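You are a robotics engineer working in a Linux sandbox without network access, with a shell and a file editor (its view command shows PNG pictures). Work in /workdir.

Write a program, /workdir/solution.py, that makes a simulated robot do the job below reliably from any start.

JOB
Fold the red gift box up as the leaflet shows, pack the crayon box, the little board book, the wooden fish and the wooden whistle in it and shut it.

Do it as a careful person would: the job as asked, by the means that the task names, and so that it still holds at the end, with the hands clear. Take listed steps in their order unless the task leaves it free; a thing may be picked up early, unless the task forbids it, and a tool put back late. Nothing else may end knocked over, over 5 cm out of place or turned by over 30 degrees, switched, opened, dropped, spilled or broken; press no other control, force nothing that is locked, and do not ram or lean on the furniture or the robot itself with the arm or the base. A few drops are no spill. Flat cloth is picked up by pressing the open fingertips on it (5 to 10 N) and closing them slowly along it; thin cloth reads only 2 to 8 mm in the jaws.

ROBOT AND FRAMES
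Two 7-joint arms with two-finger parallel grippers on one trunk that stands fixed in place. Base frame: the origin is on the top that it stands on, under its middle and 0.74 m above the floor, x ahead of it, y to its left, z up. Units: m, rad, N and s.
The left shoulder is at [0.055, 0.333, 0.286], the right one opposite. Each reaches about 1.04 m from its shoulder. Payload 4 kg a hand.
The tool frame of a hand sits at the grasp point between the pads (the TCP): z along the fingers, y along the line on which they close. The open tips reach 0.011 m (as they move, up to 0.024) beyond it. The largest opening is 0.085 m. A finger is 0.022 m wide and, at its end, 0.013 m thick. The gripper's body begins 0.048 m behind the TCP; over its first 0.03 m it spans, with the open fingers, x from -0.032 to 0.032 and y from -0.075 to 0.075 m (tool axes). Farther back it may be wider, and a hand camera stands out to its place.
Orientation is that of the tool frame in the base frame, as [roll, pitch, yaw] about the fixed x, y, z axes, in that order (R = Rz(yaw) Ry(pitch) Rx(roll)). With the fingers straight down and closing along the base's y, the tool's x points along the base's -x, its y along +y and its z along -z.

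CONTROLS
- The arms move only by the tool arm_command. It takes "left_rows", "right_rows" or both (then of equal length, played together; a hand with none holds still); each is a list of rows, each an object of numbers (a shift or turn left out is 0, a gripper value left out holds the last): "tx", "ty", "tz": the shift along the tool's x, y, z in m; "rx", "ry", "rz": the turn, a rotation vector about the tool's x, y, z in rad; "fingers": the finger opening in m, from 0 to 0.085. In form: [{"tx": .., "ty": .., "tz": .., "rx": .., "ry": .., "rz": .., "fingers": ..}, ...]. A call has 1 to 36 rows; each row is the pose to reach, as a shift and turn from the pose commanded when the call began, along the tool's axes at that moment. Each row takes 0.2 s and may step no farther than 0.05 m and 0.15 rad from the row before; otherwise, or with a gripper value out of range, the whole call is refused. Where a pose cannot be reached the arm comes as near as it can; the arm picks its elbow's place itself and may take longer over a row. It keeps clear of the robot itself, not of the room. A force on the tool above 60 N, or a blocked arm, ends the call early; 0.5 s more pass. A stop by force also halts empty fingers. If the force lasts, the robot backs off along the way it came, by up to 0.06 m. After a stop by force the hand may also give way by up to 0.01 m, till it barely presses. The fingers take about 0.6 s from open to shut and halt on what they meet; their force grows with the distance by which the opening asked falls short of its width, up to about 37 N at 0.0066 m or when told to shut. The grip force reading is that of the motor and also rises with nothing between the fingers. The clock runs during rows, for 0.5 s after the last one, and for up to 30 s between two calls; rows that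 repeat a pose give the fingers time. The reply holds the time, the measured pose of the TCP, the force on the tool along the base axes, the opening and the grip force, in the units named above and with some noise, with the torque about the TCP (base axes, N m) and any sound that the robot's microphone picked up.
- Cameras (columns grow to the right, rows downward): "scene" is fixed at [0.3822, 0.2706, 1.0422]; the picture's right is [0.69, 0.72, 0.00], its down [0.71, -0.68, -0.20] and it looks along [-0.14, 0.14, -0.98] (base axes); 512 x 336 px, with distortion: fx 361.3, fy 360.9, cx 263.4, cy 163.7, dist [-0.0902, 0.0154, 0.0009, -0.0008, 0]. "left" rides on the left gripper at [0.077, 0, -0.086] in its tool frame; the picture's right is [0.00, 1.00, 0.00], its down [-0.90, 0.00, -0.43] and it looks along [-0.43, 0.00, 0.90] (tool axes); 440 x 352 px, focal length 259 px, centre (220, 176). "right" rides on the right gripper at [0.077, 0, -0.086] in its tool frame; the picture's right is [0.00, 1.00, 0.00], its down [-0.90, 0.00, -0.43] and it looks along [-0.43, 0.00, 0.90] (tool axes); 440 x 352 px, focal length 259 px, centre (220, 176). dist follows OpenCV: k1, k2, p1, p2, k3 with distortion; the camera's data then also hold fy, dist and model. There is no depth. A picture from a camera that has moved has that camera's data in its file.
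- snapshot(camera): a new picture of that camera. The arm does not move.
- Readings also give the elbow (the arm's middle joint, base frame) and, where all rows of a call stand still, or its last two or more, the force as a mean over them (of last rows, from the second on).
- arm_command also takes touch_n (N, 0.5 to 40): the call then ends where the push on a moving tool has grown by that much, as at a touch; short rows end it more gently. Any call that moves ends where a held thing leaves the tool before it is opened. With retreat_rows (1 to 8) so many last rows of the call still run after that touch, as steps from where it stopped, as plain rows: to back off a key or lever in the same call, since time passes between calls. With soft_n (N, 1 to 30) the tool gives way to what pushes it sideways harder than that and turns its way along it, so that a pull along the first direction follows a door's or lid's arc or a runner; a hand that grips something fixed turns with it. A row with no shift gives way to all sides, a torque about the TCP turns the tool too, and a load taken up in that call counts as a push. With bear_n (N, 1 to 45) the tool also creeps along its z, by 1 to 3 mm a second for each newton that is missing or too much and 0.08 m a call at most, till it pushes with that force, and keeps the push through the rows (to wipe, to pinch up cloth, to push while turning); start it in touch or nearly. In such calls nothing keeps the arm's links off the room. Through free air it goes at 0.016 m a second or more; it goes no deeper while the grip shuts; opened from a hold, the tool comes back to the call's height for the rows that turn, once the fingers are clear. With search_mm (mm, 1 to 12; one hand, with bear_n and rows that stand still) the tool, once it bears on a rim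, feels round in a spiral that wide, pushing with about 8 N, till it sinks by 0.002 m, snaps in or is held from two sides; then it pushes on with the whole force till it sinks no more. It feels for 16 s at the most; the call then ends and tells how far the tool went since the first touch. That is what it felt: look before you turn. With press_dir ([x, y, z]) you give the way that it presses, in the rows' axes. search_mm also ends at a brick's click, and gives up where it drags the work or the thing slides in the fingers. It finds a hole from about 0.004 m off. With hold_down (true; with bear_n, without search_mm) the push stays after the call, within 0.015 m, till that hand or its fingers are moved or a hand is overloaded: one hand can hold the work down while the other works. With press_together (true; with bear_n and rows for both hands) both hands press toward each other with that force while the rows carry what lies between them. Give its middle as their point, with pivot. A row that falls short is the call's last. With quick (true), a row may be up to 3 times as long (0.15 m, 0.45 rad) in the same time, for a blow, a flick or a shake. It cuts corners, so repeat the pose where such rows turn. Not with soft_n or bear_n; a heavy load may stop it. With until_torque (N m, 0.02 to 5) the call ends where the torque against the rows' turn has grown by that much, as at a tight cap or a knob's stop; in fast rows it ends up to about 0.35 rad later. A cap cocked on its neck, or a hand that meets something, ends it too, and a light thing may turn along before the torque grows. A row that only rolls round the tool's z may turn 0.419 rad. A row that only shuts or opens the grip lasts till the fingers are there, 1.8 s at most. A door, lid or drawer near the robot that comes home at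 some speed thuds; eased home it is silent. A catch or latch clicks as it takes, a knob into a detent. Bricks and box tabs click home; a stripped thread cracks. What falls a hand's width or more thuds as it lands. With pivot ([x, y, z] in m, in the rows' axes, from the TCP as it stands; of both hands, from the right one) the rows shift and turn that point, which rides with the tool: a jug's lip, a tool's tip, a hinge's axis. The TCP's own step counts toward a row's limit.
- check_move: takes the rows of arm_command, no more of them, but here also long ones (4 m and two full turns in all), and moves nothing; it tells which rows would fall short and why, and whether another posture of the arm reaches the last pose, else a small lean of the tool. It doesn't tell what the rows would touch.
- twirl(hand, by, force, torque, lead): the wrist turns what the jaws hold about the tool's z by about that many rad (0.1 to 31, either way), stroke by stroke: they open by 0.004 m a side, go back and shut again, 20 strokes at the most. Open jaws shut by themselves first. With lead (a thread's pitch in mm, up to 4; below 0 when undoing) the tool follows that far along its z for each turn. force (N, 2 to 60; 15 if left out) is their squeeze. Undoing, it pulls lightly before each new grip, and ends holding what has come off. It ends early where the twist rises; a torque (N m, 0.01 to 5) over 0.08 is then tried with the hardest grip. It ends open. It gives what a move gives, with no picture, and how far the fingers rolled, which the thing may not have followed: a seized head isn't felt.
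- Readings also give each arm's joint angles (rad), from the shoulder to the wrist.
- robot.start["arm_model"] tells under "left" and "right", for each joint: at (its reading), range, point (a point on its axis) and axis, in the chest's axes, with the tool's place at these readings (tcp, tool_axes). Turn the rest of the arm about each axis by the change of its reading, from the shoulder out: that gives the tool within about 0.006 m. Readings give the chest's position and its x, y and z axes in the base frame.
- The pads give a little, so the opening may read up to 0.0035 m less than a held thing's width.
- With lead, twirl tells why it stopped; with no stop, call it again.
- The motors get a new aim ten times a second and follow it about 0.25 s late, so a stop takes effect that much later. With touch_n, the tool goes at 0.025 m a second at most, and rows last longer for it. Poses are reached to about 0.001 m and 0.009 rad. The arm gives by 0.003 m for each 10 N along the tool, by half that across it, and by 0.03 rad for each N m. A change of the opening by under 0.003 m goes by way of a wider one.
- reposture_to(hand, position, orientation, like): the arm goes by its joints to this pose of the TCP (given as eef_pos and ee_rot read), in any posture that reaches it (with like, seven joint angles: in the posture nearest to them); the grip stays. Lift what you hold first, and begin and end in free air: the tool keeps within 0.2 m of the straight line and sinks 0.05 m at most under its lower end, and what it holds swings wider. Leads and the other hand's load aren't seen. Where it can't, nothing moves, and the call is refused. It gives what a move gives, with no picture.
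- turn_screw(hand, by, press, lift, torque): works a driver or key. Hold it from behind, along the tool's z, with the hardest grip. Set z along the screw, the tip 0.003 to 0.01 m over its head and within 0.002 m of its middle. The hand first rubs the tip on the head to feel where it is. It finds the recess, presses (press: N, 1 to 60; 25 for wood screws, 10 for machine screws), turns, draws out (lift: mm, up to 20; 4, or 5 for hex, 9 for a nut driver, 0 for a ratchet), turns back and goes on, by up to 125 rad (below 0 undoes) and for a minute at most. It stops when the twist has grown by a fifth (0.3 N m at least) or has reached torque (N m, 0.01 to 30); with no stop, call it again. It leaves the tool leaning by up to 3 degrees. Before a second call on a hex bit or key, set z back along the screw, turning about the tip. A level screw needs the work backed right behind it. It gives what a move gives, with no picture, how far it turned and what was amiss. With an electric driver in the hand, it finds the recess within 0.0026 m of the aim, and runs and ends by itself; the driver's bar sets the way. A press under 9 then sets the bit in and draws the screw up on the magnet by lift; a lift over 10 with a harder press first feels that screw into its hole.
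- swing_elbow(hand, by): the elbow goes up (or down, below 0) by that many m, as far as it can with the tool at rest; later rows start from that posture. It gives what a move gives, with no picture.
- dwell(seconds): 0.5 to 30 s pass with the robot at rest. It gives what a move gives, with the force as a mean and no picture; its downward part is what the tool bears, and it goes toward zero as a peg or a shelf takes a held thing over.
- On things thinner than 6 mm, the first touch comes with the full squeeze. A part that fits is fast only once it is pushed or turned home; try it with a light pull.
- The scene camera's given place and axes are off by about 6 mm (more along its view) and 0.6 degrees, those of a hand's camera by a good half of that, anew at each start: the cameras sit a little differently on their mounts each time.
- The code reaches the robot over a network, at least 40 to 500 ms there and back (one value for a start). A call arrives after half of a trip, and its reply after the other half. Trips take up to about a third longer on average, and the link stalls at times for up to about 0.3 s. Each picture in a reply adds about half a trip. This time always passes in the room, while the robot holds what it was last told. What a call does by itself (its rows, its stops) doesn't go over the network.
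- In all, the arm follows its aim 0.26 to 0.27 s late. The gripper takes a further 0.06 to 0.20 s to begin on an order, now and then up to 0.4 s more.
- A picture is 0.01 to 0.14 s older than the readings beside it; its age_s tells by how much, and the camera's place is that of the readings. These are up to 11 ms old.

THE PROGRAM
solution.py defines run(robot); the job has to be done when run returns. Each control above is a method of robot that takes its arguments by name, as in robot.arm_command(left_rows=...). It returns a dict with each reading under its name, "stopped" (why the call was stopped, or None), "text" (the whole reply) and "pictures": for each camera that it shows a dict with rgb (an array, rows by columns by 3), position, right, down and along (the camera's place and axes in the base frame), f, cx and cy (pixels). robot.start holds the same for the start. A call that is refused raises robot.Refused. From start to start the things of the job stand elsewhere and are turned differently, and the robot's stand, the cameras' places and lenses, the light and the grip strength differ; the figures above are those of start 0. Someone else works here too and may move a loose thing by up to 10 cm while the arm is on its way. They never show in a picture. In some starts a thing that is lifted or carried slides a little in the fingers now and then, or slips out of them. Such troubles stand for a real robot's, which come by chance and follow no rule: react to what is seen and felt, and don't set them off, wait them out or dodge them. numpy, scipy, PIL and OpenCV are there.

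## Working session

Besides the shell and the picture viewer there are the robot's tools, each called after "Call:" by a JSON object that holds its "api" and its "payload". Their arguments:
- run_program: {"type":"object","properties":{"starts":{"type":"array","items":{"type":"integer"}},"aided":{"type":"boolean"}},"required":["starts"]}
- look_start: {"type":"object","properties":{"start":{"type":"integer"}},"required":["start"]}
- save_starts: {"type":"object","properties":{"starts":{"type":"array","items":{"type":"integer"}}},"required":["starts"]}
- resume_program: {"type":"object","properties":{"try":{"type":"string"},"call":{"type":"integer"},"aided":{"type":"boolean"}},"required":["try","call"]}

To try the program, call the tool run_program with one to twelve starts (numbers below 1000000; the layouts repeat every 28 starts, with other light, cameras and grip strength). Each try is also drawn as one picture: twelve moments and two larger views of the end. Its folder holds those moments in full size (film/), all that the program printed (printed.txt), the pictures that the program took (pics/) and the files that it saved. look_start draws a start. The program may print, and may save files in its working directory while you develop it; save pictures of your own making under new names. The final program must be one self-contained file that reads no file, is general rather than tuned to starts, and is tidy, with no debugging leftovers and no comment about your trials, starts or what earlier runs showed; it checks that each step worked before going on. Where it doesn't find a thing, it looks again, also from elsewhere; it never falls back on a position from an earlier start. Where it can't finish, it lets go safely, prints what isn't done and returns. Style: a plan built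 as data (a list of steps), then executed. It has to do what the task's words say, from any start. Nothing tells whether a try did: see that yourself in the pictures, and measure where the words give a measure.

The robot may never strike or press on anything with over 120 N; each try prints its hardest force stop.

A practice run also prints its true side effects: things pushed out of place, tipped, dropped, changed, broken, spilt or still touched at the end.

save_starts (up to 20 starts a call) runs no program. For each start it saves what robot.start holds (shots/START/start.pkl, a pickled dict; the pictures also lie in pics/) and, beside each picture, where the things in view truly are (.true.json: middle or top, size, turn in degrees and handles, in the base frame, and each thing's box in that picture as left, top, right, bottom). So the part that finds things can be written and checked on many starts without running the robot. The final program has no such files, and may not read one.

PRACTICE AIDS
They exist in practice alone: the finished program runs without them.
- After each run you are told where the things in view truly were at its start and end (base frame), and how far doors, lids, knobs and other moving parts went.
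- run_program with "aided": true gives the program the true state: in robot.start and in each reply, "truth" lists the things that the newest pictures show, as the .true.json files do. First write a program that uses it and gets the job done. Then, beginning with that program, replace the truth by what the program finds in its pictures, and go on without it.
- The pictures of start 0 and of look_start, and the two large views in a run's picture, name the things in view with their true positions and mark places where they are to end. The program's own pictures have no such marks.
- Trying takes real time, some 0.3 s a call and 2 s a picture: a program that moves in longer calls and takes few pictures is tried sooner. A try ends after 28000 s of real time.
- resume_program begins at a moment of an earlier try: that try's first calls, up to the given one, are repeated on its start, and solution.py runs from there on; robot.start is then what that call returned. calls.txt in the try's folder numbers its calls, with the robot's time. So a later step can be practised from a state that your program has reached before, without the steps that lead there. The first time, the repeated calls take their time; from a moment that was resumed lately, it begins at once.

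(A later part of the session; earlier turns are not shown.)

```bash
cd /workdir && for s in 42 35; do n=$(grep -m1 "did not stay" runs/063_start$s/log.txt | sed 's/\[\([0-9]*\)\].*/\1/'); grep -E "bring_box" runs/063_start$s/log.txt | head -2; awk -F'[][]' -v n=$n '($2>=n-17 && $2<=n+22)' runs/063_start$s/trace.txt | grep -E " -?[0-9]+ -?[0-9]+ -?[0-9]{1,2} o" | cut -c1-100; done
```

```text
[50]   bring_box [   0.2123   -0.0731 -118.5723] right cost 1.35 lying 0.24 (6s)
[75]   bring_box [   0.2174   -0.0763 -118.3201] right cost 1.32 lying 0.25 
[54] l -69 52 6 o60.4 F(0 -1 3) Fo(1 0 0)   -0.5 1.2 0.4
[55] l -68 53 5 o63.5 F(-1 -8 37) Fo(1 1 0)   -0.5 1.2 0.4
[56] r -70 -136 88 o0.0 F(0 0 0) Fo(-1 -8 39)   -1.4 0.7 0.4
[57] r -70 -140 32 o0.0 F(1 -1 -1) Fo(1 -8 39)   -1.4 0.7 0.4
[58] r -70 -138 -0 o0.0 F(0 -1 0) Fo(0 -7 39)   -1.4 0.7 0.4
[59] r -69 -138 15 o0.0 F(1 0 0) Fo(-3 -2 37)   -1.2 -6.0 -0.6
[60] r -71 -72 46 o0.0 F(-1 1 1) Fo(-2 -2 39) fw=9  -1.2 -6.0 -0.6
[61] r -69 -28 23 o0.0 F(0 0 1) Fo(-2 -2 39)   -1.2 -6.0 -0.6
[62] r -69 -28 23 o0.0 F(-1 0 0) Fo(-2 -2 38)   -1.2 -6.0 -0.6
[65] l -70 54 36 o59.7 F(0 1 2) Fo(1 0 0)   -1.7 -5.1 -0.6 STOP
[78] l -72 51 8 o59.7 F(1 -1 0) Fo(-1 0 0)   -1.3 0.9 -0.3
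[79] l -69 54 6 o60.0 F(-1 0 2) Fo(1 0 0)   -0.9 0.0 -0.3
[80] l -68 54 5 o63.9 F(-3 -8 37) Fo(0 0 1)   -0.9 0.0 -0.3
[81] r -72 -138 87 o0.0 F(0 0 0) Fo(-2 -7 39)   -1.7 -0.4 -0.3
[82] r -70 -138 90 o0.0 F(-1 1 0) Fo(-3 -7 38)   -1.7 -0.4 -0.3
[83] r -68 -138 30 o0.0 F(0 0 0) Fo(-2 -6 38)   -1.7 -0.4 -0.3
[84] r -72 -138 1 o0.0 F(0 0 0) Fo(-1 -6 38)   -1.7 -0.4 -0.3
[85] r -70 -138 15 o0.0 F(1 0 0) Fo(-2 -2 36)   -2.5 -5.4 -0.3
[86] r -70 -73 46 o0.0 F(-1 -3 -1) Fo(-3 -1 35) fw=81  -2.5 -5.4 -0.3
[87] r -71 -31 29 o0.0 F(2 -3 8) Fo(-2 -2 36) lfe=-4 fw=138 rfe=-3  -2.5 -5.4 -0.3
[88] r -71 -30 27 o0.0 F(1 -3 7) Fo(-3 -2 35) lfe=-9 fw=141 rfe=-9  -2.5 -5.4 -0.3
[91] l -70 55 37 o59.6 F(1 2 2) Fo(0 0 0)   -2.5 -5.4 -0.3 STOP
[46]   bring_box [  0.2675  -0.1591 103.9498] left cost 1.01 lying 0.05 (6s)
[88]   bring_box [  0.2186  -0.1863 -45.9488] left cost 0.20 lying 0.24 (7s)
[51] r 70 69 9 o60.3 F(1 0 2) Fo(0 0 0)   -1.0 0.8 -0.1
[52] r 70 69 8 o65.2 F(0 2 36) Fo(1 0 0)   -1.0 0.8 -0.1
[53] l 68 -138 87 o0.0 F(0 0 0) Fo(-1 0 39)   -1.0 0.8 -0.1
[54] l 70 -138 91 o0.0 F(0 0 -1) Fo(-2 1 39)   -1.0 0.8 -0.1
[55] l 70 -138 30 o0.0 F(-1 0 0) Fo(-1 1 38)   -1.0 0.8 -0.1
[56] l 71 -137 1 o0.0 F(1 -1 0) Fo(-3 1 38)   -1.0 0.8 -0.1
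[57] l 70 -138 16 o0.0 F(0 1 0) Fo(-1 1 39) fw=9  -1.2 -0.2 -0.1
[58] l 70 -73 46 o0.0 F(-1 -4 -1) Fo(-2 1 39) fw=88  -1.2 -0.2 -0.1
[59] l 70 -33 29 o0.0 F(3 -7 10) Fo(-1 1 39) lfe=-10 fw=141 rfe=-10  -1.2 -0.2 -0.1
[60] l 70 -31 27 o0.0 F(1 -5 8) Fo(-2 2 39) lfe=-21 fw=144 rfe=-21  -1.2 -0.2 -0.1
[63] r 71 69 44 o59.6 F(3 -1 1) Fo(0 0 0)   -1.2 -0.2 -0.1 STOP
[75] l 36 -60 84 o34.4 F(1 -2 0) Fo(0 -2 0)   -1.5 0.3 -0.1
[76] l 35 -58 35 o34.4 F(0 0 0) Fo(0 0 -1)   -1.5 0.3 -0.1
[77] l 35 -59 34 o2.8 F(0 0 1) Fo(1 0 0) fw=89  -0.8 -1.0 -0.1
[78] l -72 88 34 o2.8 F(1 0 4) Fo(1 -1 1)   -15.1 -52.3 -30.1
[79] l 35 -59 34 o2.8 F(-1 1 2) Fo(0 0 0)   -1.6 -1.0 -0.1
[80] l 35 -58 34 o34.1 F(0 -1 0) Fo(1 -1 0) fw=86  -1.6 -1.0 -0.1
```

```bash
cd /workdir && for r in runs/062_start{5,24} runs/063_start{29,35,40,42,48,55}; do echo -n "$r: "; awk '/STEP 11/{f=1} /STEP 14/{f=0} f' $r/log.txt | grep -E "wait|look" | grep -oE "[rl]lw=[0-9]+|tf=[0-9]+" | tr '\n' ' '; echo; done; grep -v "fit q" runs/063_start54/log.txt | awk '/STEP 2/{f=1} /STEP 3/{f=0} f' | sed -e 's/  */ /g' | cut -c1-140;  grep -v "fit q" runs/063_start54/log.txt | awk '/STEP 7/{f=1} f' | sed -e 's/  */ /g' | cut -c1-140 | head -36
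```

```text
runs/062_start5: rlw=166 rlw=97 llw=164 llw=98 tf=114 tf=66 
runs/062_start24: rlw=172 rlw=103 llw=165 llw=98 tf=116 tf=67 
runs/063_start29: rlw=159 rlw=94 llw=158 llw=94 tf=115 tf=67 
runs/063_start35: rlw=162 rlw=96 llw=161 llw=96 tf=116 tf=68 
runs/063_start40: rlw=164 rlw=98 llw=160 llw=95 tf=114 tf=66 
runs/063_start42: rlw=172 rlw=102 llw=163 llw=95 tf=116 tf=67 
runs/063_start48: rlw=164 rlw=98 llw=158 llw=94 tf=118 tf=68 
runs/063_start55: rlw=164 rlw=98 llw=161 llw=93 tf=116 tf=68 
[87] STEP 2 raise the back wall
[87] destination 100.00 (7s)
[87] destination 2.54 right 23 -> [ 0.394 -0.2977 152.5378] 
[87] setting_aside crayon box 101.19 left [0.3648 0.7072 0.0308] 
[90] spot_toy crayon box [ 0.0252 -0.1226 144. ] err 0.3 -1.8 yaw 1 scores [0.71 0.78] 
[90] PRINT Could not raise the back wall: the crayon box is not where it can be taken up
[98] look [ 0.169 0.227 32.572] err(u,v,yaw) 0.3 0.1 0.6 | | T 
[98] destination 100.00 (6s)
[98] destination 2.54 right 23 -> [ 0.3941 -0.2977 152.5717] (5s)
[98] setting_aside board book 0.00 left [0.5055 0.6526 0.0294] 
[102] spot_toy board book [ 0.2291 -0.0783 6. ] err -0.1 -0.7 yaw 1 scores [0.59 0.69] 
[102] setting_aside board book 0.00 left [0.5055 0.6526 0.0294] 
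[105] holds True 0.0538 
[111] holds True 0.0538 
[118] spot_toy board book [ 0.5092 0.6504 60. ] err -0.4 -0.0 yaw 0 scores [0.8 0.83] 
[118] setting_aside wooden fish 0.11 left [0.393 0.7049 0.0321] 
[122] spot_toy wooden fish [ 0.2931 -0.3093 -18. ] err -6.5 0.4 yaw 1 scores [0.8 0.74] 
[122] setting_aside wooden fish 0.09 left [0.393 0.7049 0.0321] 
[125] holds True 0.0359 
[131] holds True 0.0359 
[138] spot_toy wooden fish [ 0.3884 0.7113 120. ] err -6.8 0.9 yaw 2 scores [0.87 0.84] 
[138] setting_aside wooden whistle 0.67 left [0.45 0.56 0.034] 
[141] spot_toy wooden whistle [ 0.3241 -0.0153 45. ] err -1.2 0.3 yaw 0 scores [0.67 0.75] 
[141] setting_aside wooden whistle 0.67 left [0.45 0.56 0.034] 
[144] holds True 0.0200 
[149] holds True 0.0200 
[156] spot_toy wooden whistle [0.452 0.5606 0. ] err -1.0 -0.6 yaw 0 scores [0.69 0.79] 
[156] setting_aside crayon box 0.93 left [0.2756 0.68 0.0308] 
[160] spot_toy crayon box [ 0.0252 -0.1216 144. ] err -0.3 -1.0 yaw 1 scores [0.74 0.77] 
[160] setting_aside crayon box 0.92 left [0.2756 0.68 0.0308] 
[163] holds True 0.0462 
[169] holds True 0.0462 
[176] spot_toy crayon box [0.2704 0.6799 0. ] err -0.4 1.1 yaw 0 scores [0.78 0.76] 
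[182] look [ 0.169 0.227 32.56 ] err(u,v,yaw) 0.2 -0.0 0.6 | | T 
[182] destination 2.93 right 21 -> [ 0.3692 -0.273 162.5604] (9s)
[184] check_box q=0.90 d=[ 0.2 -2.8] -0.4 err(u,v,yaw) 0.2 -0.0 0.6 
[187] nip right 0.0029 
[199] look [ 0.368 -0.272 162.804] err(u,v,yaw) -0.6 0.0 -0.2 | | T 
[199] bring_box [ 0.3676 -0.2722 162.8037] right cost 1.54 lying 1.48 (42s)
[202] check_box q=0.95 d=[ 0.4 -0.2] -0.0 err(u,v,yaw) -0.6 0.0 -0.2 
[213] wait 30 rbe=-30 bw=148 lbe=-30 tf=4 
[215] STOP stopped in row 3 (left hand): the held thing left the tool; the commanded pose is now the measured one
[224] look [ 0.368 -0.27 163.505] err(u,v,yaw) -0.4 -0.3 -0.5 | | T rbe=-14 bw=88 lbe=-14 
[224] END 2 True cpu 63 pics 40 t 663
[471] STEP 7 pack the crayon box
[475] spot_toy crayon box [0.2709 0.68 0. ] err -0.9 1.0 yaw 0 scores [0.79 0.74] 
[475] destination 0.01 right 2 -> [ 0.3958 -0.2594 -36.6977] (9s)
[478] check_box q=0.97 d=[0.1 2.5] -0.1 err(u,v,yaw) -0.0 -0.4 -0.7 
[481] nip right 0.0027 
[491] look [ 0.395 -0.26 -36.672] err(u,v,yaw) -0.0 -0.7 -0.7 | | T 
[491] bring_box [ 0.3945 -0.2595 -36.6716] left cost 0.01 lying 0.00 (11s)
[495] spot_toy crayon box [0.2699 0.68 0. ] err 0.1 1.0 yaw 0 scores [0.78 0.75] 
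[498] holds True 0.0457 
[501] STOP stopped in row 19 (left hand): the held thing left the tool; the commanded pose is now the measured one
[501] SOUND heard: thud
[501] holds False 0.0000 
[501] PRINT Could not pack the crayon box: the left hand was stopped: stopped in row 19 (left hand): the held thing left the tool; the comma
[507] look [ 0.395 -0.259 -36.612] err(u,v,yaw) 0.2 -0.4 -0.6 | | T 
[516] toy_in_box crayon box None score 0.00 true [-0.3544 0.6103 0.009 ] (15s)
[519] spot_toy crayon box none scores [0.24 0.22] 
[521] spot_toy crayon box none scores [-0. -0.] 
[524] spot_toy crayon box none scores [0.39 0.37] 
[527] spot_toy crayon box [ 0.4685 0.4407 144. ] err 2.6 -1.0 yaw 1 scores [0.6 0.68] 
[527] destination 0.37 (9s)
[527] bring_box [ 0.3949 -0.2595 -36.6122] left cost 0.37 lying 0.00 (9s)
[530] spot_toy crayon box [ 0.4685 0.4417 144. ] err 2.0 -0.2 yaw 1 scores [0.72 0.71] 
[533] holds True 0.0459 
[540] check_box q=0.78 d=[-2. 0.7] 0.1 err(u,v,yaw) 0.2 -0.4 -0.6 
[540] slot_shifts [[0.0, 0.0, 0.0]]
[541] holds True 0.0459 
[550] look [ 0.389 -0.256 -37.361] err(u,v,yaw) 0.1 -0.7 -0.4 | | T 
[555] toy_in_box crayon box [-0.0511 0.0076 91.3614] score 0.79 true [-0.0498 0.0063 0.012 ] 
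[555] END 7 True cpu 54 pics 88 t 1594
[555] STEP 8 pack the board book
[558] spot_toy board book [ 0.5086 0.651 60. ] err -0.7 -0.8 yaw 0 scores [0.81 0.82] 
[558] destination 0.00 left 3 -> [ 0.3386 -0.2307 -37.3614] (8s)
[560] PRINT Could not pack the board book: no free way for the left hand
[561] spot_toy board book [ 0.5087 0.6509 60. ] err -0.6 -0.7 yaw 0 scores [0.81 0.83] 
[561] destination 0.00 left 3 -> [ 0.3386 -0.2307 -37.3614] (8s)
[561] PRINT Could not pack the board book: no free way for the left hand
```

```bash
cd /workdir && grep -v "fit q" runs/063_start40/log.txt | awk '/STEP 10/{f=1} /STEP 11/{f=0} f' | sed -e 's/  */ /g' | cut -c1-130 | head -60; grep -B8 "no free way" runs/063_start34/log.txt | sed -e 's/  */ /g' | cut -c1-130; grep -B3 -A2 "no free way" runs/063_start35/log.txt | sed -e 's/  */ /g' | cut -c1-130
```

```text
[420] STEP 10 pack the wooden whistle
[423] spot_toy wooden whistle [ 0.4017 0.6354 72. ] err 0.7 -0.1 yaw 2 scores [0.63 0.8 ] 
[423] bring_box [ 0.3502 0.0059 124.3358] left cost 0.02 lying 0.00 
[425] spot_toy wooden whistle [ 0.4027 0.6344 69. ] err 1.2 1.2 yaw -1 scores [0.67 0.86] 
[428] holds False 0.0000 
[428] PRINT Could not pack the wooden whistle: the wooden whistle is not between the fingers
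[432] spot_toy wooden whistle [ 0.3386 0.6181 69. ] err 0.0 -0.4 yaw 1 scores [0.69 0.79] 
[432] bring_box [ 0.3502 0.0059 124.3358] left cost 0.10 lying 0.00 
[434] spot_toy wooden whistle [ 0.3396 0.6171 69. ] err 0.6 0.9 yaw 1 scores [0.66 0.86] 
[437] holds True 0.0200 
[439] STOP stopped in row 20 (left hand): the held thing left the tool; the commanded pose is now the measured one
[439] SOUND heard: thud
[439] holds False 0.0001 
[439] PRINT Could not pack the wooden whistle: the left hand was stopped: stopped in row 20 (left hand): the held thing left the t
[446] look [ 0.35 0.006 124.435] err(u,v,yaw) -1.0 0.6 0.4 | | T 
[455] toy_in_box wooden whistle None score 0.04 true [ 0.2754 -0.2123 0.01 ] (13s)
[458] spot_toy wooden whistle none scores [-0. -0.] 
[461] spot_toy wooden whistle [ 0.372 0.3543 144. ] err -0.2 0.2 yaw 1 scores [0.53 0.67] 
[461] drawing 0.18 right lean 25 by [-0.045 -0.0779 0. ] 
[471] spot_toy wooden whistle [ 0.3698 0.3502 144. ] err 0.5 0.6 yaw 1 scores [0.61 0.71] 
[471] drawing 0.18 right lean 25 by [-0.045 -0.0779 0. ] 
[480] spot_toy wooden whistle [ 0.3673 0.3464 144. ] err 0.0 0.5 yaw 1 scores [0.62 0.71] 
[480] drawing 0.18 right lean 25 by [-0.045 -0.0779 0. ] 
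[491] spot_toy wooden whistle [ 0.3646 0.342 144. ] err -0.9 0.6 yaw 0 scores [0.61 0.71] 
[491] drawing 0.18 right lean 25 by [-0.0689 -0.0579 0. ] 
[500] spot_toy wooden whistle [ 0.3571 0.3345 144. ] err -0.2 0.5 yaw 1 scores [0.6 0.7] 
[500] drawing 0.16 right lean 25 by [-0.03 -0.052 0. ] 
[511] spot_toy wooden whistle [ 0.3565 0.3346 144. ] err -0.8 0.2 yaw 1 scores [0.61 0.71] 
[511] drawing 0.16 right lean 25 by [-0.03 -0.052 0. ] 
[522] spot_toy wooden whistle [ 0.3536 0.3291 144. ] err -0.2 1.2 yaw 1 scores [0.59 0.69] 
[522] drawing 0.12 right lean 25 by [-0.03 -0.052 0. ] 
[532] spot_toy wooden whistle [ 0.3516 0.3258 144. ] err -0.6 1.8 yaw 1 scores [0.61 0.7 ] 
[532] drawing 0.12 right lean 25 by [-0.0104 -0.0591 0. ] 
[541] spot_toy wooden whistle [ 0.3534 0.3175 144. ] err -0.6 1.4 yaw 0 scores [0.6 0.71] 
[541] PRINT Could not pack the wooden whistle: the wooden whistle lies out of the hands' reach
[543] spot_toy wooden whistle [ 0.3532 0.3167 144. ] err -0.2 0.7 yaw 0 scores [0.62 0.69] 
[543] drawing 0.12 right lean 25 by [-0.046 -0.0386 0. ] 
[553] spot_toy wooden whistle [ 0.3515 0.3175 144. ] err -0.5 1.5 yaw 0 scores [0.63 0.71] 
[553] drawing 0.12 right lean 10 by [-0.046 -0.0386 0. ] 
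[562] spot_toy wooden whistle [ 0.3475 0.3158 144. ] err -0.1 0.9 yaw 0 scores [0.6 0.7] 
[562] drawing 0.12 right lean 10 by [-0.046 -0.0386 0. ] 
[574] spot_toy wooden whistle [ 0.3393 0.3113 144. ] err 0.9 1.0 yaw 0 scores [0.62 0.7 ] 
[574] drawing 0.12 right lean 10 by [-0.015 -0.026 0. ] 
[584] spot_toy wooden whistle [ 0.337 0.3085 144. ] err 0.5 1.0 yaw 0 scores [0.63 0.7 ] 
[584] drawing 0.08 right lean 10 by [-0.015 -0.026 0. ] 
[595] spot_toy wooden whistle [ 0.3332 0.3021 144. ] err 0.3 1.6 yaw 0 scores [0.6 0.7] 
[595] destination 0.30 (8s)
[595] bring_box [ 0.35 0.0058 124.4349] right cost 0.30 lying 0.00 (8s)
[598] spot_toy wooden whistle [ 0.3332 0.2991 144. ] err 2.1 -0.8 yaw 0 scores [0.64 0.71] 
[601] holds True 0.0172 
[605] check_box q=1.00 d=[-0.6 -0.2] -0.4 err(u,v,yaw) -1.0 0.6 0.4 
[605] slot_shifts [[0.0, 0.0, 0.0], [-63.0, 18.0, 17.0]]
[606] holds True 0.0167 
[614] look [ 0.354 0.01 123.205] err(u,v,yaw) -0.9 0.9 0.2 | | T 
[617] toy_in_box wooden whistle [ 0.031 -0.0275 -0.2054] score 0.85 true [ 0.0289 -0.0271 0.013 ] 
[617] END 10 True cpu 105 pics 109 t 2055
[105] spot_toy board book [ 0.6013 -0.3126 0. ] err -0.3 0.6 yaw 0 scores [0.77 0.85] 
[105] setting_aside wooden fish 0.59 right [0.0351 0.197 0.0321] 
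[107] spot_toy wooden fish [ 0.5039 -0.4472 -132. ] err -8.0 -0.3 yaw 2 scores [0.83 0.76] 
[107] setting_aside wooden fish 0.59 right [0.0351 0.197 0.0321] 
[110] holds True 0.0360 
[112] holds True 0.0360 
[113] holds True 0.0360 
[120] spot_toy wooden fish [ 0.5048 -0.4501 -132. ] err -6.7 -1.7 yaw 3 scores [0.88 0.84] 
[120] PRINT Could not raise the back wall: no free way for the right hand
[393] toy_in_box wooden fish [ 0.0556 0.0138 -88.087 ] score 0.75 true [0.0559 0.021 0.012 ] 
[393] END 9 True cpu 9 pics 72 t 1260
[393] STEP 10 pack the wooden whistle
[393] PRINT Looking at the table: no free way for the left hand
[396] spot_toy wooden whistle [ 0.0024 0.1091 177. ] err 1.4 -0.8 yaw 0 scores [0.53 0.65] 
[396] drawing 0.54 right lean 40 by [0.15 0. 0. ] 
```

```bash
cd /workdir && ls && wc -l parts/* && cat parts/9a_job.py parts/9b_plan.py
```

```text
__pycache__
aid.py
build.py
card.py
core.py
dev.py
ed.py
gift.py
harness.py
kin.py
lg
mock.py
offline.py
parts
parts_062
pics
runs
shots
sm
solution.py
start0
strokes.py
t1.py
t2.py
t3.py
t4.py
t5.py
t6.py
t7.py
util.py
v
vt.py
  166 parts/1_geometry.py
   96 parts/2_card.py
   87 parts/3_arm.py
  153 parts/4_body.py
  178 parts/5_sight.py
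   86 parts/6_room.py
  291 parts/7_strokes.py
  242 parts/8_planner.py
  492 parts/9a_job.py
   48 parts/9b_plan.py
 1839 total
# ------------------------------------------------------------------------------------------------ the job
BOX_VIEWS = [view(0.04, lean, 0.39) for lean in (20, 8)]
TABLE_VIEWS = [view(0, lean, 0.43) for lean in (-12, 5)]
WELL_FITTED, TOY_SEEN, TOY_CLEAR = 0.75, 0.35, 0.48


def partly(before, after, part):
    """The angles of some creases part of the way from what they were."""
    return {name: before.get(name, 0) * (1 - part) + angle * part for name, angle in after.items()}


class Eyes:
    """What is known of the table and the things on it, and the looking that keeps it up to date."""

    def __init__(self, body):
        self.body = body
        self.room = Room(np.array([0.01 * X] + [arm.shoulder * (1, 1, 0) for arm in body.arm.values()]))
        self.planner = Planner(body.arm, self.room)
        self.lens = {hand: np.zeros(len(LENS_DOUBT)) for hand in HANDS}
        self.place, self.angles = None, {}
        self.toys, self.packed, self.last_seen = {}, {}, Place(0.3, 0, 0)
        self.overview, self.ours = [], []

    def note(self):
        self.room.put(self.place.point(card_points(self.angles)), [toy_points(*toy) for toy in self.toys.items()])

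    def make_room(self, hand, way):
        """Take the other hand out of the way of these poses."""
        idle, arm = other(hand), self.body.arm[hand]
        balls = arm.along(*arrays(way + [self.body.aim[hand]]))[1]
        if gap(balls[:-1], self.body.balls(idle)).min() < 0.05:
            self.body.travel(idle, self.planner.resting(idle, self.body.aim[idle], balls), self.room)

    def photograph(self, hand):
        posts = [post + z * Z for post in self.room.posts for z in np.arange(0.02, 0.4, 0.04)]
        fingers = np.concatenate([finger_ends(self.body.pose(hand), back) for back in (0.004, 0.014, 0.024)])
        balls = np.r_[posts, fingers, self.body.balls(other(hand)), self.body.balls(hand)[OUTER:]]
        radii = np.r_[np.full(len(posts), 0.046), np.full(len(fingers), 0.007), RADII, RADII[OUTER:]]
        return Picture(self.body.picture(hand), self.lens[hand], balls, radii)

    def photograph_at(self, target, poses, hands=HANDS, dislike=np.zeros_like):
        hand, pose = self.planner.viewpoint(target, poses, hands, dislike)
        self.make_room(hand, [shifted(pose, ahead * pose.R @ SIGHT) for ahead in (0, 0.1, 0.2)])
        self.body.travel(hand, opened(pose, self.body.aim[hand].opening), self.room)
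        return self.photograph(hand)

    def look_round(self):
        """Lift the hands where they are and turn their cameras all round."""
        for hand in HANDS:
            p, R, _ = self.body.aim[hand]
            self.body.move(hand, [Pose(vec(p[0], p[1], max(p[2], 0.34)), R, OPEN)])
        for hand in HANDS:
            start = self.body.aim[hand]
            roll = np.degrees(self.body.arm[hand].chart(start)[2])
            for goal in np.linspace(130, -130, 5) * (1 if roll > 0 else -1):
                self.body.move(hand, [start._replace(R=turn(Z, goal - roll) @ start.R)])
                self.overview.append(self.photograph(hand))

    def sweep(self, near):
        """Pictures of one part of the table after another, the nearest to a point first."""
        spots = grid((-0.1, -0.9), (0.6, 0.91), 0.3).reshape(-1, 3)
        for spot in [near] + sorted(spots[self.room.inside(spots) > -0.05], key=lambda spot: norm(spot - near)):
            try:
                yield self.photograph_at(spot, TABLE_VIEWS)
            except Failed as trouble:
                print(f"Looking at the table: {trouble}")

    def spot_card(self, pictures):
        """Seek the card about the largest patch of red that the pictures agree on."""
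        red, views = share(pictures, self.room.points, [picture.card for picture in pictures])
        patches, _ = ndimage.label((red > 0.5) & (self.room.inside(self.room.points) > -0.15))
        sizes = np.bincount(patches.ravel(), minlength=2)[1:]
        if sizes.max() < 100:
            return None
        middle = self.room.points[patches == 1 + sizes.argmax()].mean(0)
        place, _, quality = fit_card(pictures, search_card(pictures, middle, 0.12, self.angles), self.angles, {})
        return place if quality > 0.4 else None

    def seek_card(self, near):
        pictures = []
        for picture in self.sweep(near):
            pictures.append(picture)
            place = self.spot_card(pictures)
            if place:
                return place
        raise Failed("the box was not found")

    def in_box(self, points):
        return (np.abs(self.place.local(points)[..., :2]) < (0.09, 0.055)).all(-1)

    def spot_toy(self, pictures, name, near, radius, least=TOY_CLEAR):
        """Seek a toy on the table within some distance of a point: roughly at first, then closely."""
        masks = [picture.gay for picture in pictures], [picture.coloured(TOYS[name].hues) for picture in pictures]
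        for cell, turn_step in ((0.004, 15), (0.001, 3)):
            points = grid(near - radius - 0.05, near + radius + 0.05, cell)
            handicap = (self.room.inside(points) < 0.012) + 0.2 * norm(points - near) + (norm(points - near) > radius)
            place, score = search_toy(pictures, *masks, name, points, handicap + self.in_box(points), turn_step)
            near, radius = place.p, 0.012
        return place if score > least else None

    def map_others(self):
        self.ours += [toy_points(*toy) for toy in self.toys.items()]
        self.room.find_others(self.overview, np.concatenate(self.ours))
        self.note()

    def survey(self):
        """Find the table, the card, the toys and what else is there, and learn how the cameras sit."""
        self.look_round()
        self.room.outline_table(self.overview)
        self.place = self.spot_card(self.overview) or self.seek_card(0.3 * X)
        self.place = fit_card(self.overview, self.place, {}, {}, list(self.lens.values()))[0]
        self.ours = [self.place.point(card_points({}))]
        toys = {name: self.spot_toy(self.overview, name, self.place.p, 0.75, TOY_SEEN) for name in TOYS}
        self.toys = {name: place for name, place in toys.items() if place}
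        self.map_others()
        near = []
        for hand in HANDS * 2:
            sides = [np.degrees(np.arctan2(*-picture.axes[1::-1, 1])) for picture in near[-2:-1]]
            near.append(self.photograph_at(self.place.p, BOX_VIEWS + TABLE_VIEWS, [hand], lambda a: sum(cos(a - side) for side in sides)))
        self.overview += near
        self.place, _, quality = fit_card(self.overview, self.place, {}, {}, list(self.lens.values()))
        if quality < WELL_FITTED:
            raise Failed("the card does not look as expected")
        self.map_others()

    def box_pictures(self, side):
        """Two pictures of the box, from a side (an angle in its frame) and from the opposite one, if the arms allow."""
        yaw = self.place.numbers[2] + side
        first = self.photograph_at(self.place.p, BOX_VIEWS, HANDS, lambda a: 0.6 * sin(a - yaw) ** 2)
        side = np.degrees(np.arctan2(*(first.position - self.place.p)[1::-1]))
        return [first, self.photograph_at(self.place.p, BOX_VIEWS, HANDS, lambda a: 0.3 * sin(a - yaw) ** 2 + 1.5 * (1 + cos(a - side)))]

    def look(self, guesses=({},), side=0):
        """Find the box anew. Gives the angles measured under that guess at its creases which suits the pictures best."""
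        for attempt in range(3):
            pictures, fits = self.box_pictures(side), []
            for guess in guesses:
                angles = {**self.angles, **guess}
                doubts = {name: 15 if name in guess else 5 if name in angles else 1 for name in CREASES}
                fit = fit_card(pictures, self.place, angles, doubts)
                if max([fit[2]] + [found[3] for found in fits]) < WELL_FITTED:
                    refit = fit_card(pictures, search_card(pictures, self.place.p, 0.14, angles), angles, doubts)
                    fit = max(fit, refit, key=lambda found: found[2])
                fits.append((mismatch(pictures, *fit[:2]), *fit))
            _, place, angles, quality = min(fits, key=lambda found: found[0])
            rivals = [{**angles, **{name: found[2][name] for name in guess}} for found, guess in zip(fits, guesses)]
            angles = min(rivals, key=lambda rival: mismatch(pictures, place, rival) + 150 * (rival is not rivals[0]))
            moved, self.place = norm(place.p - self.place.p), place if quality > 0.4 else self.seek_card(self.place.p)
            self.note()
            if quality > WELL_FITTED and moved < 0.06:
                return angles
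        raise Failed("the box does not look as expected")

    def check_box(self, hand):
        """A picture from where a hand is has to agree with the box's place."""
        place, _, quality = fit_card([self.photograph(hand)], self.place, self.angles, dict.fromkeys(self.angles, 5), (), 0.002)
        if quality < 0.5 or norm(place.p - self.place.p) > 0.008 or abs(wrap(place.numbers[2] - self.place.numbers[2])) > 2.5:
            raise Failed("the box is not where it was")

    def obstacles(self, name):
        """The points of the box and of the toys on the table but one."""
        return cKDTree(np.concatenate([self.place.point(card_points(self.angles))]
                                      + [toy_points(*toy) for toy in self.toys.items() if toy[0] != name]))

    def forget(self, name):
        self.last_seen = self.toys.pop(name, self.last_seen)
        self.note()

    def find_toy(self, name):
        """Look for a toy where it was last seen, then all over the table."""
        self.forget(name)
        for picture in self.sweep(self.last_seen.p):
            place = self.spot_toy([picture], name, picture.position * (1, 1, 0), 0.4)
            if place:
                self.toys[name] = place
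                return self.map_others()
        raise Failed(f"the {name} was not found")

    def toy_from(self, hand, name):
        """Find a toy anew, from where a hand is if it can be seen from there. Gives whether it could."""
        place = self.spot_toy([self.photograph(hand)], name, self.toys[name].p, 0.03)
        if place is None:
            self.find_toy(name)
            return False
        self.toys[name] = place
        self.note()
        return True

    def toy_in_box(self, name):
        """Whether a toy is seen in the box: beside the packed ones, where glare may pale it, or on top of them."""
        self.look()
        box = self.place
        floor = grid(box.p - 0.13, box.p + 0.13, 0.001, THICK)
        taken = cKDTree(np.concatenate([[X], *(toy_points(*toy) for toy in self.packed.items())])[:, :2])
        crowded = taken.query(box.local(floor)[..., :2], distance_upper_bound=0.02)[0] < TOYS[name].width / 2 - 0.003
        for side in (-90, -20, -160):
            picture = self.photograph_at(box.p, TABLE_VIEWS, HANDS, lambda a: 0.3 * (1 - cos(a - box.numbers[2] - side)))
            colour = picture.coloured(TOYS[name].hues)
            patch = morph(colour, cv2.MORPH_CLOSE, 5)
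            searches = [(~picture.red, colour | (picture.saturation < 0.3), floor, crowded), (patch, patch, floor + TOY_HEIGHT * Z, 0)]
            for mask, own, points, handicap in searches:
                place, score = search_toy([picture], [mask], [own], name, points, 1.0 * ~self.in_box(points) + handicap, 3)
                if score > TOY_CLEAR:
                    self.packed[name] = Place(*box.local(place.p)[:2], place.numbers[2] - box.numbers[2])
                    return True
        return False


class Job:
    """The steps of the job. Each looks whether it has worked, and raises Failed if not."""

    def __init__(self, robot):
        self.body = Body(robot)
        self.eyes = Eyes(self.body)
        self.room, self.planner = self.eyes.room, self.eyes.planner
        self.holder, self.unfolded = None, {}

    def survey(self, step, again):
        self.eyes.survey()

    def approach(self, hand, way, carrying=False):
        self.eyes.make_room(hand, way)
        self.body.travel(hand, way[0], self.room, carrying)

    def nip(self, hand):
        if not 0.001 < self.body.grip(hand, 0.0) < 0.007:
            raise Failed("the card is not between the fingers")

    def lower(self, hand, pose):
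        if self.body.feel(hand, pose):
            raise Failed("the fingers met something on their way down")

    def take_hold(self, hand, hold):
        above, pose = self.eyes.place.way(hold.way)
        self.holder = hand
        self.body.travel(hand, above, self.room)
        if hold.verb == "stop":
            return self.body.move(hand, [pose], 0.01)
        self.eyes.check_box(hand)
        if hold.verb == "press":
            return self.body.press(hand, pose, hold.amount)
        self.body.move(hand, [drawn_back(pose, 0.05)])
        self.lower(hand, pose)
        self.nip(hand)
        if hold.amount:
            self.body.move(hand, [opened(raised(pose, -hold.amount), 0.0)])

    def leave_hold(self, hand, hold):
        above, pose = self.eyes.place.way(hold.way)
        if hold.verb == "pinch":
            self.body.move(hand, [opened(pose, 0.0)])
            self.body.grip(hand, pose.opening)
        self.body.move(hand, [above])

    def slide(self, hand, hold, places):
        """Take the box by its front wall and slide it through some places."""
        way = [place.pose(opened(raised(hold.way[1], 0.0003), 0.0)) for place in places]
        self.eyes.make_room(hand, self.eyes.place.way(hold.way) + way)
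        self.take_hold(hand, hold)
        try:
            self.body.move(hand, way, 0.02, carrying=True)
        finally:
            self.eyes.place = places[int(np.argmin([self.body.miss(hand, pose) for pose in way]))]
            self.eyes.note()
        self.leave_hold(hand, hold)

    def drag(self, hand, hold, places):
        """Press on the flat card and draw it toward some places. It follows by two thirds of the fingers' travel."""
        by = 1.5 * (places[:4][-1].p - self.eyes.place.p)
        way = [shifted(pose, -by / 6) for pose in self.eyes.place.way(hold.way)]
        self.approach(hand, way + [shifted(way[1], by)])
        self.body.drag(hand, way[1], by, 0.004)
        self.eyes.place = places[:4][-1]

    def clear_way(self, states, rate):
        """Plan as if no toys lay on the table, and set aside those that the box would meet. Gives the step's cost then."""
        eyes = self.eyes
        self.room.put(eyes.place.point(card_points(eyes.angles)), [])
        cost, legs = self.planner.destination(eyes.place, eyes.angles, states, rate)
        eyes.note()
        if legs is None:
            raise Failed("no place for the box suits the arms")
        places = [eyes.place] + [place for leg in legs for place in leg[2]]
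        track = cKDTree(np.concatenate([place.point(card_points(eyes.angles)) for place in places]))
        for name in [name for name, toy in eyes.toys.items() if track.query(toy_points(name, toy))[0].min() < 0.04]:
            try:
                self.carry(name, lambda takings: self.planner.setting_aside(name, takings, eyes.obstacles(name), track), self.put_on_table)
            finally:
                self.let_go()
                eyes.find_toy(name)
        return cost

    def bring_box(self, states, rate):
        """Bring the box to where a step suits the arms. Gives the way of doing the step there."""
        hoped = 0.0
        for attempt in range(10):
            here = self.eyes.place.numbers[None]
            cost, choices = rate(here)
            if cost[0] + self.planner.lying(here, states)[0] < hoped + 0.2:
                return choices[0]
            hoped, legs = self.planner.destination(self.eyes.place, self.eyes.angles, states, rate)
            if legs == []:
                return choices[0]
            if legs is None:
                hoped = self.clear_way(states, rate)
            elif legs[0][1].verb == "press":
                self.drag(*legs[0])
            else:
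                for leg in legs:
                    self.slide(*leg)
            self.eyes.look()
        raise Failed("the box could not be brought to a place that suits the arms")

    def dip(self, hand, way):
        """Reach down past the table's edge and go on along a way."""
        touch = self.body.feel(hand, way[0])
        if touch:
            self.room.widen(finger_ends(touch).mean(0))
            raise Failed("the fingers met something at the table's edge")
        self.body.move(hand, way[1:], 0.01)

    def make(self, move, folding):
        """One move of a stroke."""
        body, hand, place = self.body, folding.worker, self.eyes.place
        way = place.way(move.way)
        if move.verb == "go":
            body.move(hand, way, move.amount)
        if move.verb == "stay":
            body.wait(move.amount)
        if move.verb == "nip":
            self.nip(hand)
        if move.verb == "lower":
            self.lower(hand, way[0])
        if move.verb == "dip":
            self.dip(hand, way)
        if move.verb == "click":
            for pose in way:
                if not body.clicked:
                    body.move(hand, [pose], move.amount)
        if move.verb == "hold":
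            self.take_hold(other(hand), folding.hold)

    def perform(self, folding, resting):
        worker, holder, place = folding.worker, other(folding.worker), self.eyes.place
        held_late = any(move is HOLD for move in folding.strokes[0])
        if not held_late:
            self.eyes.make_room(holder, place.way(folding.hold.way))
            self.take_hold(holder, folding.hold)
        for stroke in folding.strokes:
            way = place.way(poses_of(stroke))
            if held_late:
                self.eyes.make_room(worker, way)
            self.body.travel(worker, way[0], self.room)
            for move in stroke:
                self.make(move, folding)
        self.eyes.angles.update(resting)
        self.eyes.note()
        self.eyes.make_room(holder, place.way(folding.hold.way))
        self.leave_hold(holder, folding.hold)

    def folded_right(self, step, before, after):
        """Look whether the creases of a fold rest where they should."""
        guesses = [partly(before, after, part) for part in (1, 0.5, 0)]
        guesses += [{**after, name: before.get(name, 0)} for name in step.furthest if len(step.furthest) > 1]
        angles = self.eyes.look(guesses, step.seen_from)
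        done = all(abs(angles[name] - angle) < step.tolerance for name, angle in step.resting.items())
        self.eyes.angles.update(after if done else {name: angles[name] for name in after})
        self.eyes.note()
        return done and (self.body.clicked or not step.clicks)

    def fold(self, step, again):
        if not again:
            self.unfolded, self.body.clicked = dict(self.eyes.angles), False
        before, after = self.unfolded, {**step.resting, **step.besides}
        if again and self.folded_right(step, before, after):
            return
        states = [{**before, **partly(before, step.furthest, part)} for part in (0, 0.1, 0.3, 0.6, 1)]
        self.perform(self.bring_box(states, lambda places: self.planner.folding(places, step.methods)), after)
        if not self.folded_right(step, before, after):
            raise Failed("the card did not " + ("lock" if step.clicks else "stay folded"))

    def takings(self, name):
        return self.planner.taking(self.eyes.toys[name].numbers[None], name, self.eyes.obstacles(name))

    def free_toy(self, name):
        """While a toy lies where no hand takes it up well, draw it away by its top."""
        for attempt in range(8):
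            awkward = min(cost[0] for cost in self.takings(name).values())
            if awkward < 0.5:
                return
            cost, hand, way, by = self.planner.drawing(self.eyes.toys[name], name, self.eyes.obstacles(name))
            if awkward < min(NEVER, cost / 2):
                return
            if cost > NEVER / 2:
                break
            self.approach(hand, way + [shifted(way[1], by)])
            self.body.drag(hand, way[1], by, 0.0015)
            self.eyes.toys[name] = Place(*self.eyes.toys[name].numbers + by / 2)
            self.eyes.find_toy(name)
        raise Failed(f"the {name} lies out of the hands' reach")

    def aim_at_toy(self, name, choose):
        """Bring a hand over a toy, till its picture agrees with the aim. choose gives the best way of carrying it, and its cost."""
        hand = None
        for attempt in range(5):
            cost, choice = choose(self.takings(name))
            if cost > NEVER:
                break
            way = self.eyes.toys[name].way(grasp_way(choice.grasp))
            if hand == choice.hand and self.body.miss(hand, way[0]) < 0.025:
                return choice
            self.approach(choice.hand, way)
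            hand = choice.hand if self.eyes.toy_from(choice.hand, name) else None
        raise Failed(f"the {name} is not where it can be taken up")

    def holds(self, hand, name):
        return -0.008 < self.body.opening(hand) - TOYS[name].width < 0.005

    def put_down(self, hand, name, way, early=1.0):
        """Feel down a way with a toy and let go, unless the toy meets something too early. Gives whether it was let go."""
        above, pose = (opened(pose, 0.0) for pose in way)
        self.body.move(hand, [above], carrying=True)
        if not self.holds(hand, name):
            raise Failed(f"the {name} slipped out of the fingers")
        touch = self.body.feel(hand, raised(pose, -0.002))
        if touch and touch.p[2] > pose.p[2] + early and self.holds(hand, name):
            self.body.move(hand, [above], carrying=True)
            return False
        self.body.grip(hand, TOYS[name].width + 0.006)
        self.body.move(hand, [opened(above, TOYS[name].width + 0.006)], 0.015)
        return True

    def put_on_table(self, hand, name, way):
        self.approach(hand, [opened(pose, 0.0) for pose in way], carrying=True)
        self.eyes.last_seen = Place(*way[1].p[:2], 0)
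        self.put_down(hand, name, way)

    def put_in_box(self, hand, name, way):
        box = self.eyes.place
        self.approach(hand, box.way([opened(pose, 0.0) for pose in way]), carrying=True)
        self.eyes.check_box(hand)
        for shift in slot_shifts(name, self.eyes.packed):
            if self.put_down(hand, name, box.way([shifted(pose, shift) for pose in way]), 0.007):
                return
        raise Failed(f"the {name} met something on its way into the box")

    def carry(self, name, choose, put):
        """Take a toy up and put it somewhere. If that fails while it is still held, put it back."""
        hand, grasp, way = self.aim_at_toy(name, choose)
        above, pose = self.eyes.toys[name].way(grasp_way(grasp))
        self.body.move(hand, [above, drawn_back(pose, 0.03)])
        self.lower(hand, pose)
        self.body.grip(hand, 0.0)
        if not self.holds(hand, name):
            raise Failed(f"the {name} is not between the fingers")
        self.eyes.forget(name)
        try:
            self.body.move(hand, [opened(above, 0.0)], 0.02, carrying=True)
            put(hand, name, way)
        except Failed:
            if self.holds(hand, name):
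                self.put_on_table(hand, name, [above, pose])
            raise

    def pack(self, step, again):
        def choose(takings):
            costs, choices = self.planner.packing(self.eyes.place.numbers[None], takings)
            return costs[0], choices[0]

        name = step.toy
        if again and name not in self.eyes.toys and self.eyes.toy_in_box(name):
            return
        self.eyes.find_toy(name)
        self.free_toy(name)
        takings = self.takings(name)
        self.bring_box([self.eyes.angles], lambda places: self.planner.packing(places, takings))
        self.carry(name, choose, self.put_in_box)
        if not self.eyes.toy_in_box(name):
            raise Failed(f"the {name} is not seen in the box")

    def let_go(self):
        """Open the fingers a little and draw each hand back out of the work, the holding one last."""
        for hand in sorted(HANDS, key=lambda hand: hand == self.holder):
            pose = self.body.pose(hand)
            try:
                if pose.p[2] < 0.24:
                    self.body.grip(hand, min(pose.opening + 0.02, OPEN))
                    self.body.move(hand, [drawn_back(self.body.aim[hand], 0.1)], 0.015)
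            except Failed as trouble:
                print(f"Letting go: {trouble}")


# ------------------------------------------------------------------------------------------------ the plan
Step = namedtuple("Step", "name action toy methods furthest resting besides tolerance seen_from clicks", defaults=[None] * 8)
SIDE_NAMES = {1: "right", -1: "left"}
ATTEMPTS = 4


def fold(name, methods, furthest, resting, besides=(), tolerance=20, seen_from=0, clicks=False):
    """A fold: the ways of doing it, how far its creases are bent, the angles at which they and others then rest."""
    return Step(name, Job.fold, None, methods, furthest, resting, dict(besides), tolerance, seen_from, clicks)


def both(crease, angle):
    return {(crease, side): angle for side in SIDES}


PLAN = [
    Step("find the things", Job.survey),
    fold("raise the front wall", [front_wall(u) for u in (0.035, -0.035, 0.07, -0.07)], {"front": 150}, {"front": 86}, both("front ear", -10)),
    fold("raise the back wall", [back_wall(side) for side in SIDES], {"back": 150}, {"back": 84}, both("back ear", -16)),
    *[fold(f"fold the {SIDE_NAMES[side]} ears in", [ears(side)], {("front ear", side): 90, ("back ear", side): 90},
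           {("front ear", side): 89, ("back ear", side): 89}, tolerance=30, seen_from=90) for side in SIDES],
    *[fold(f"roll the {SIDE_NAMES[side]} wall over its ears and lock it", [side_wall(side, side == SIDES[0])], {("outer", side): 90},
           {("outer", side): 90, ("top", side): 82, ("inner", side): 98}, {"front": 90, "back": 88}, clicks=True) for side in SIDES],
    *[Step(f"pack the {name}", Job.pack, name) for name in TOYS],
    *[fold(f"fold the lid's {SIDE_NAMES[side]} wing", [wing(side)], {("wing", side): 90}, {("wing", side): 98}) for side in SIDES],
    fold("fold the tuck flap", [tuck_flap(side) for side in SIDES], {"tuck": 110}, {"tuck": 68}),
    fold("shut the lid", [lid()], {"lid": 90}, {"lid": 91, "tuck": 89}, tolerance=8),
]


def carry_out(job, step):
    for attempt in range(ATTEMPTS):
        try:
            step.action(job, step, attempt > 0)
            return True
        except Failed as trouble:
            print(f"Could not {step.name}: {trouble}")
            job.let_go()
    return False


def run(robot):
    job = Job(robot)
    for number, step in enumerate(PLAN):
        if not carry_out(job, step):
            print("Not done: " + "; ".join(step.name for step in PLAN[number:]))
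            return
    print("The box is folded, packed and shut.")
```

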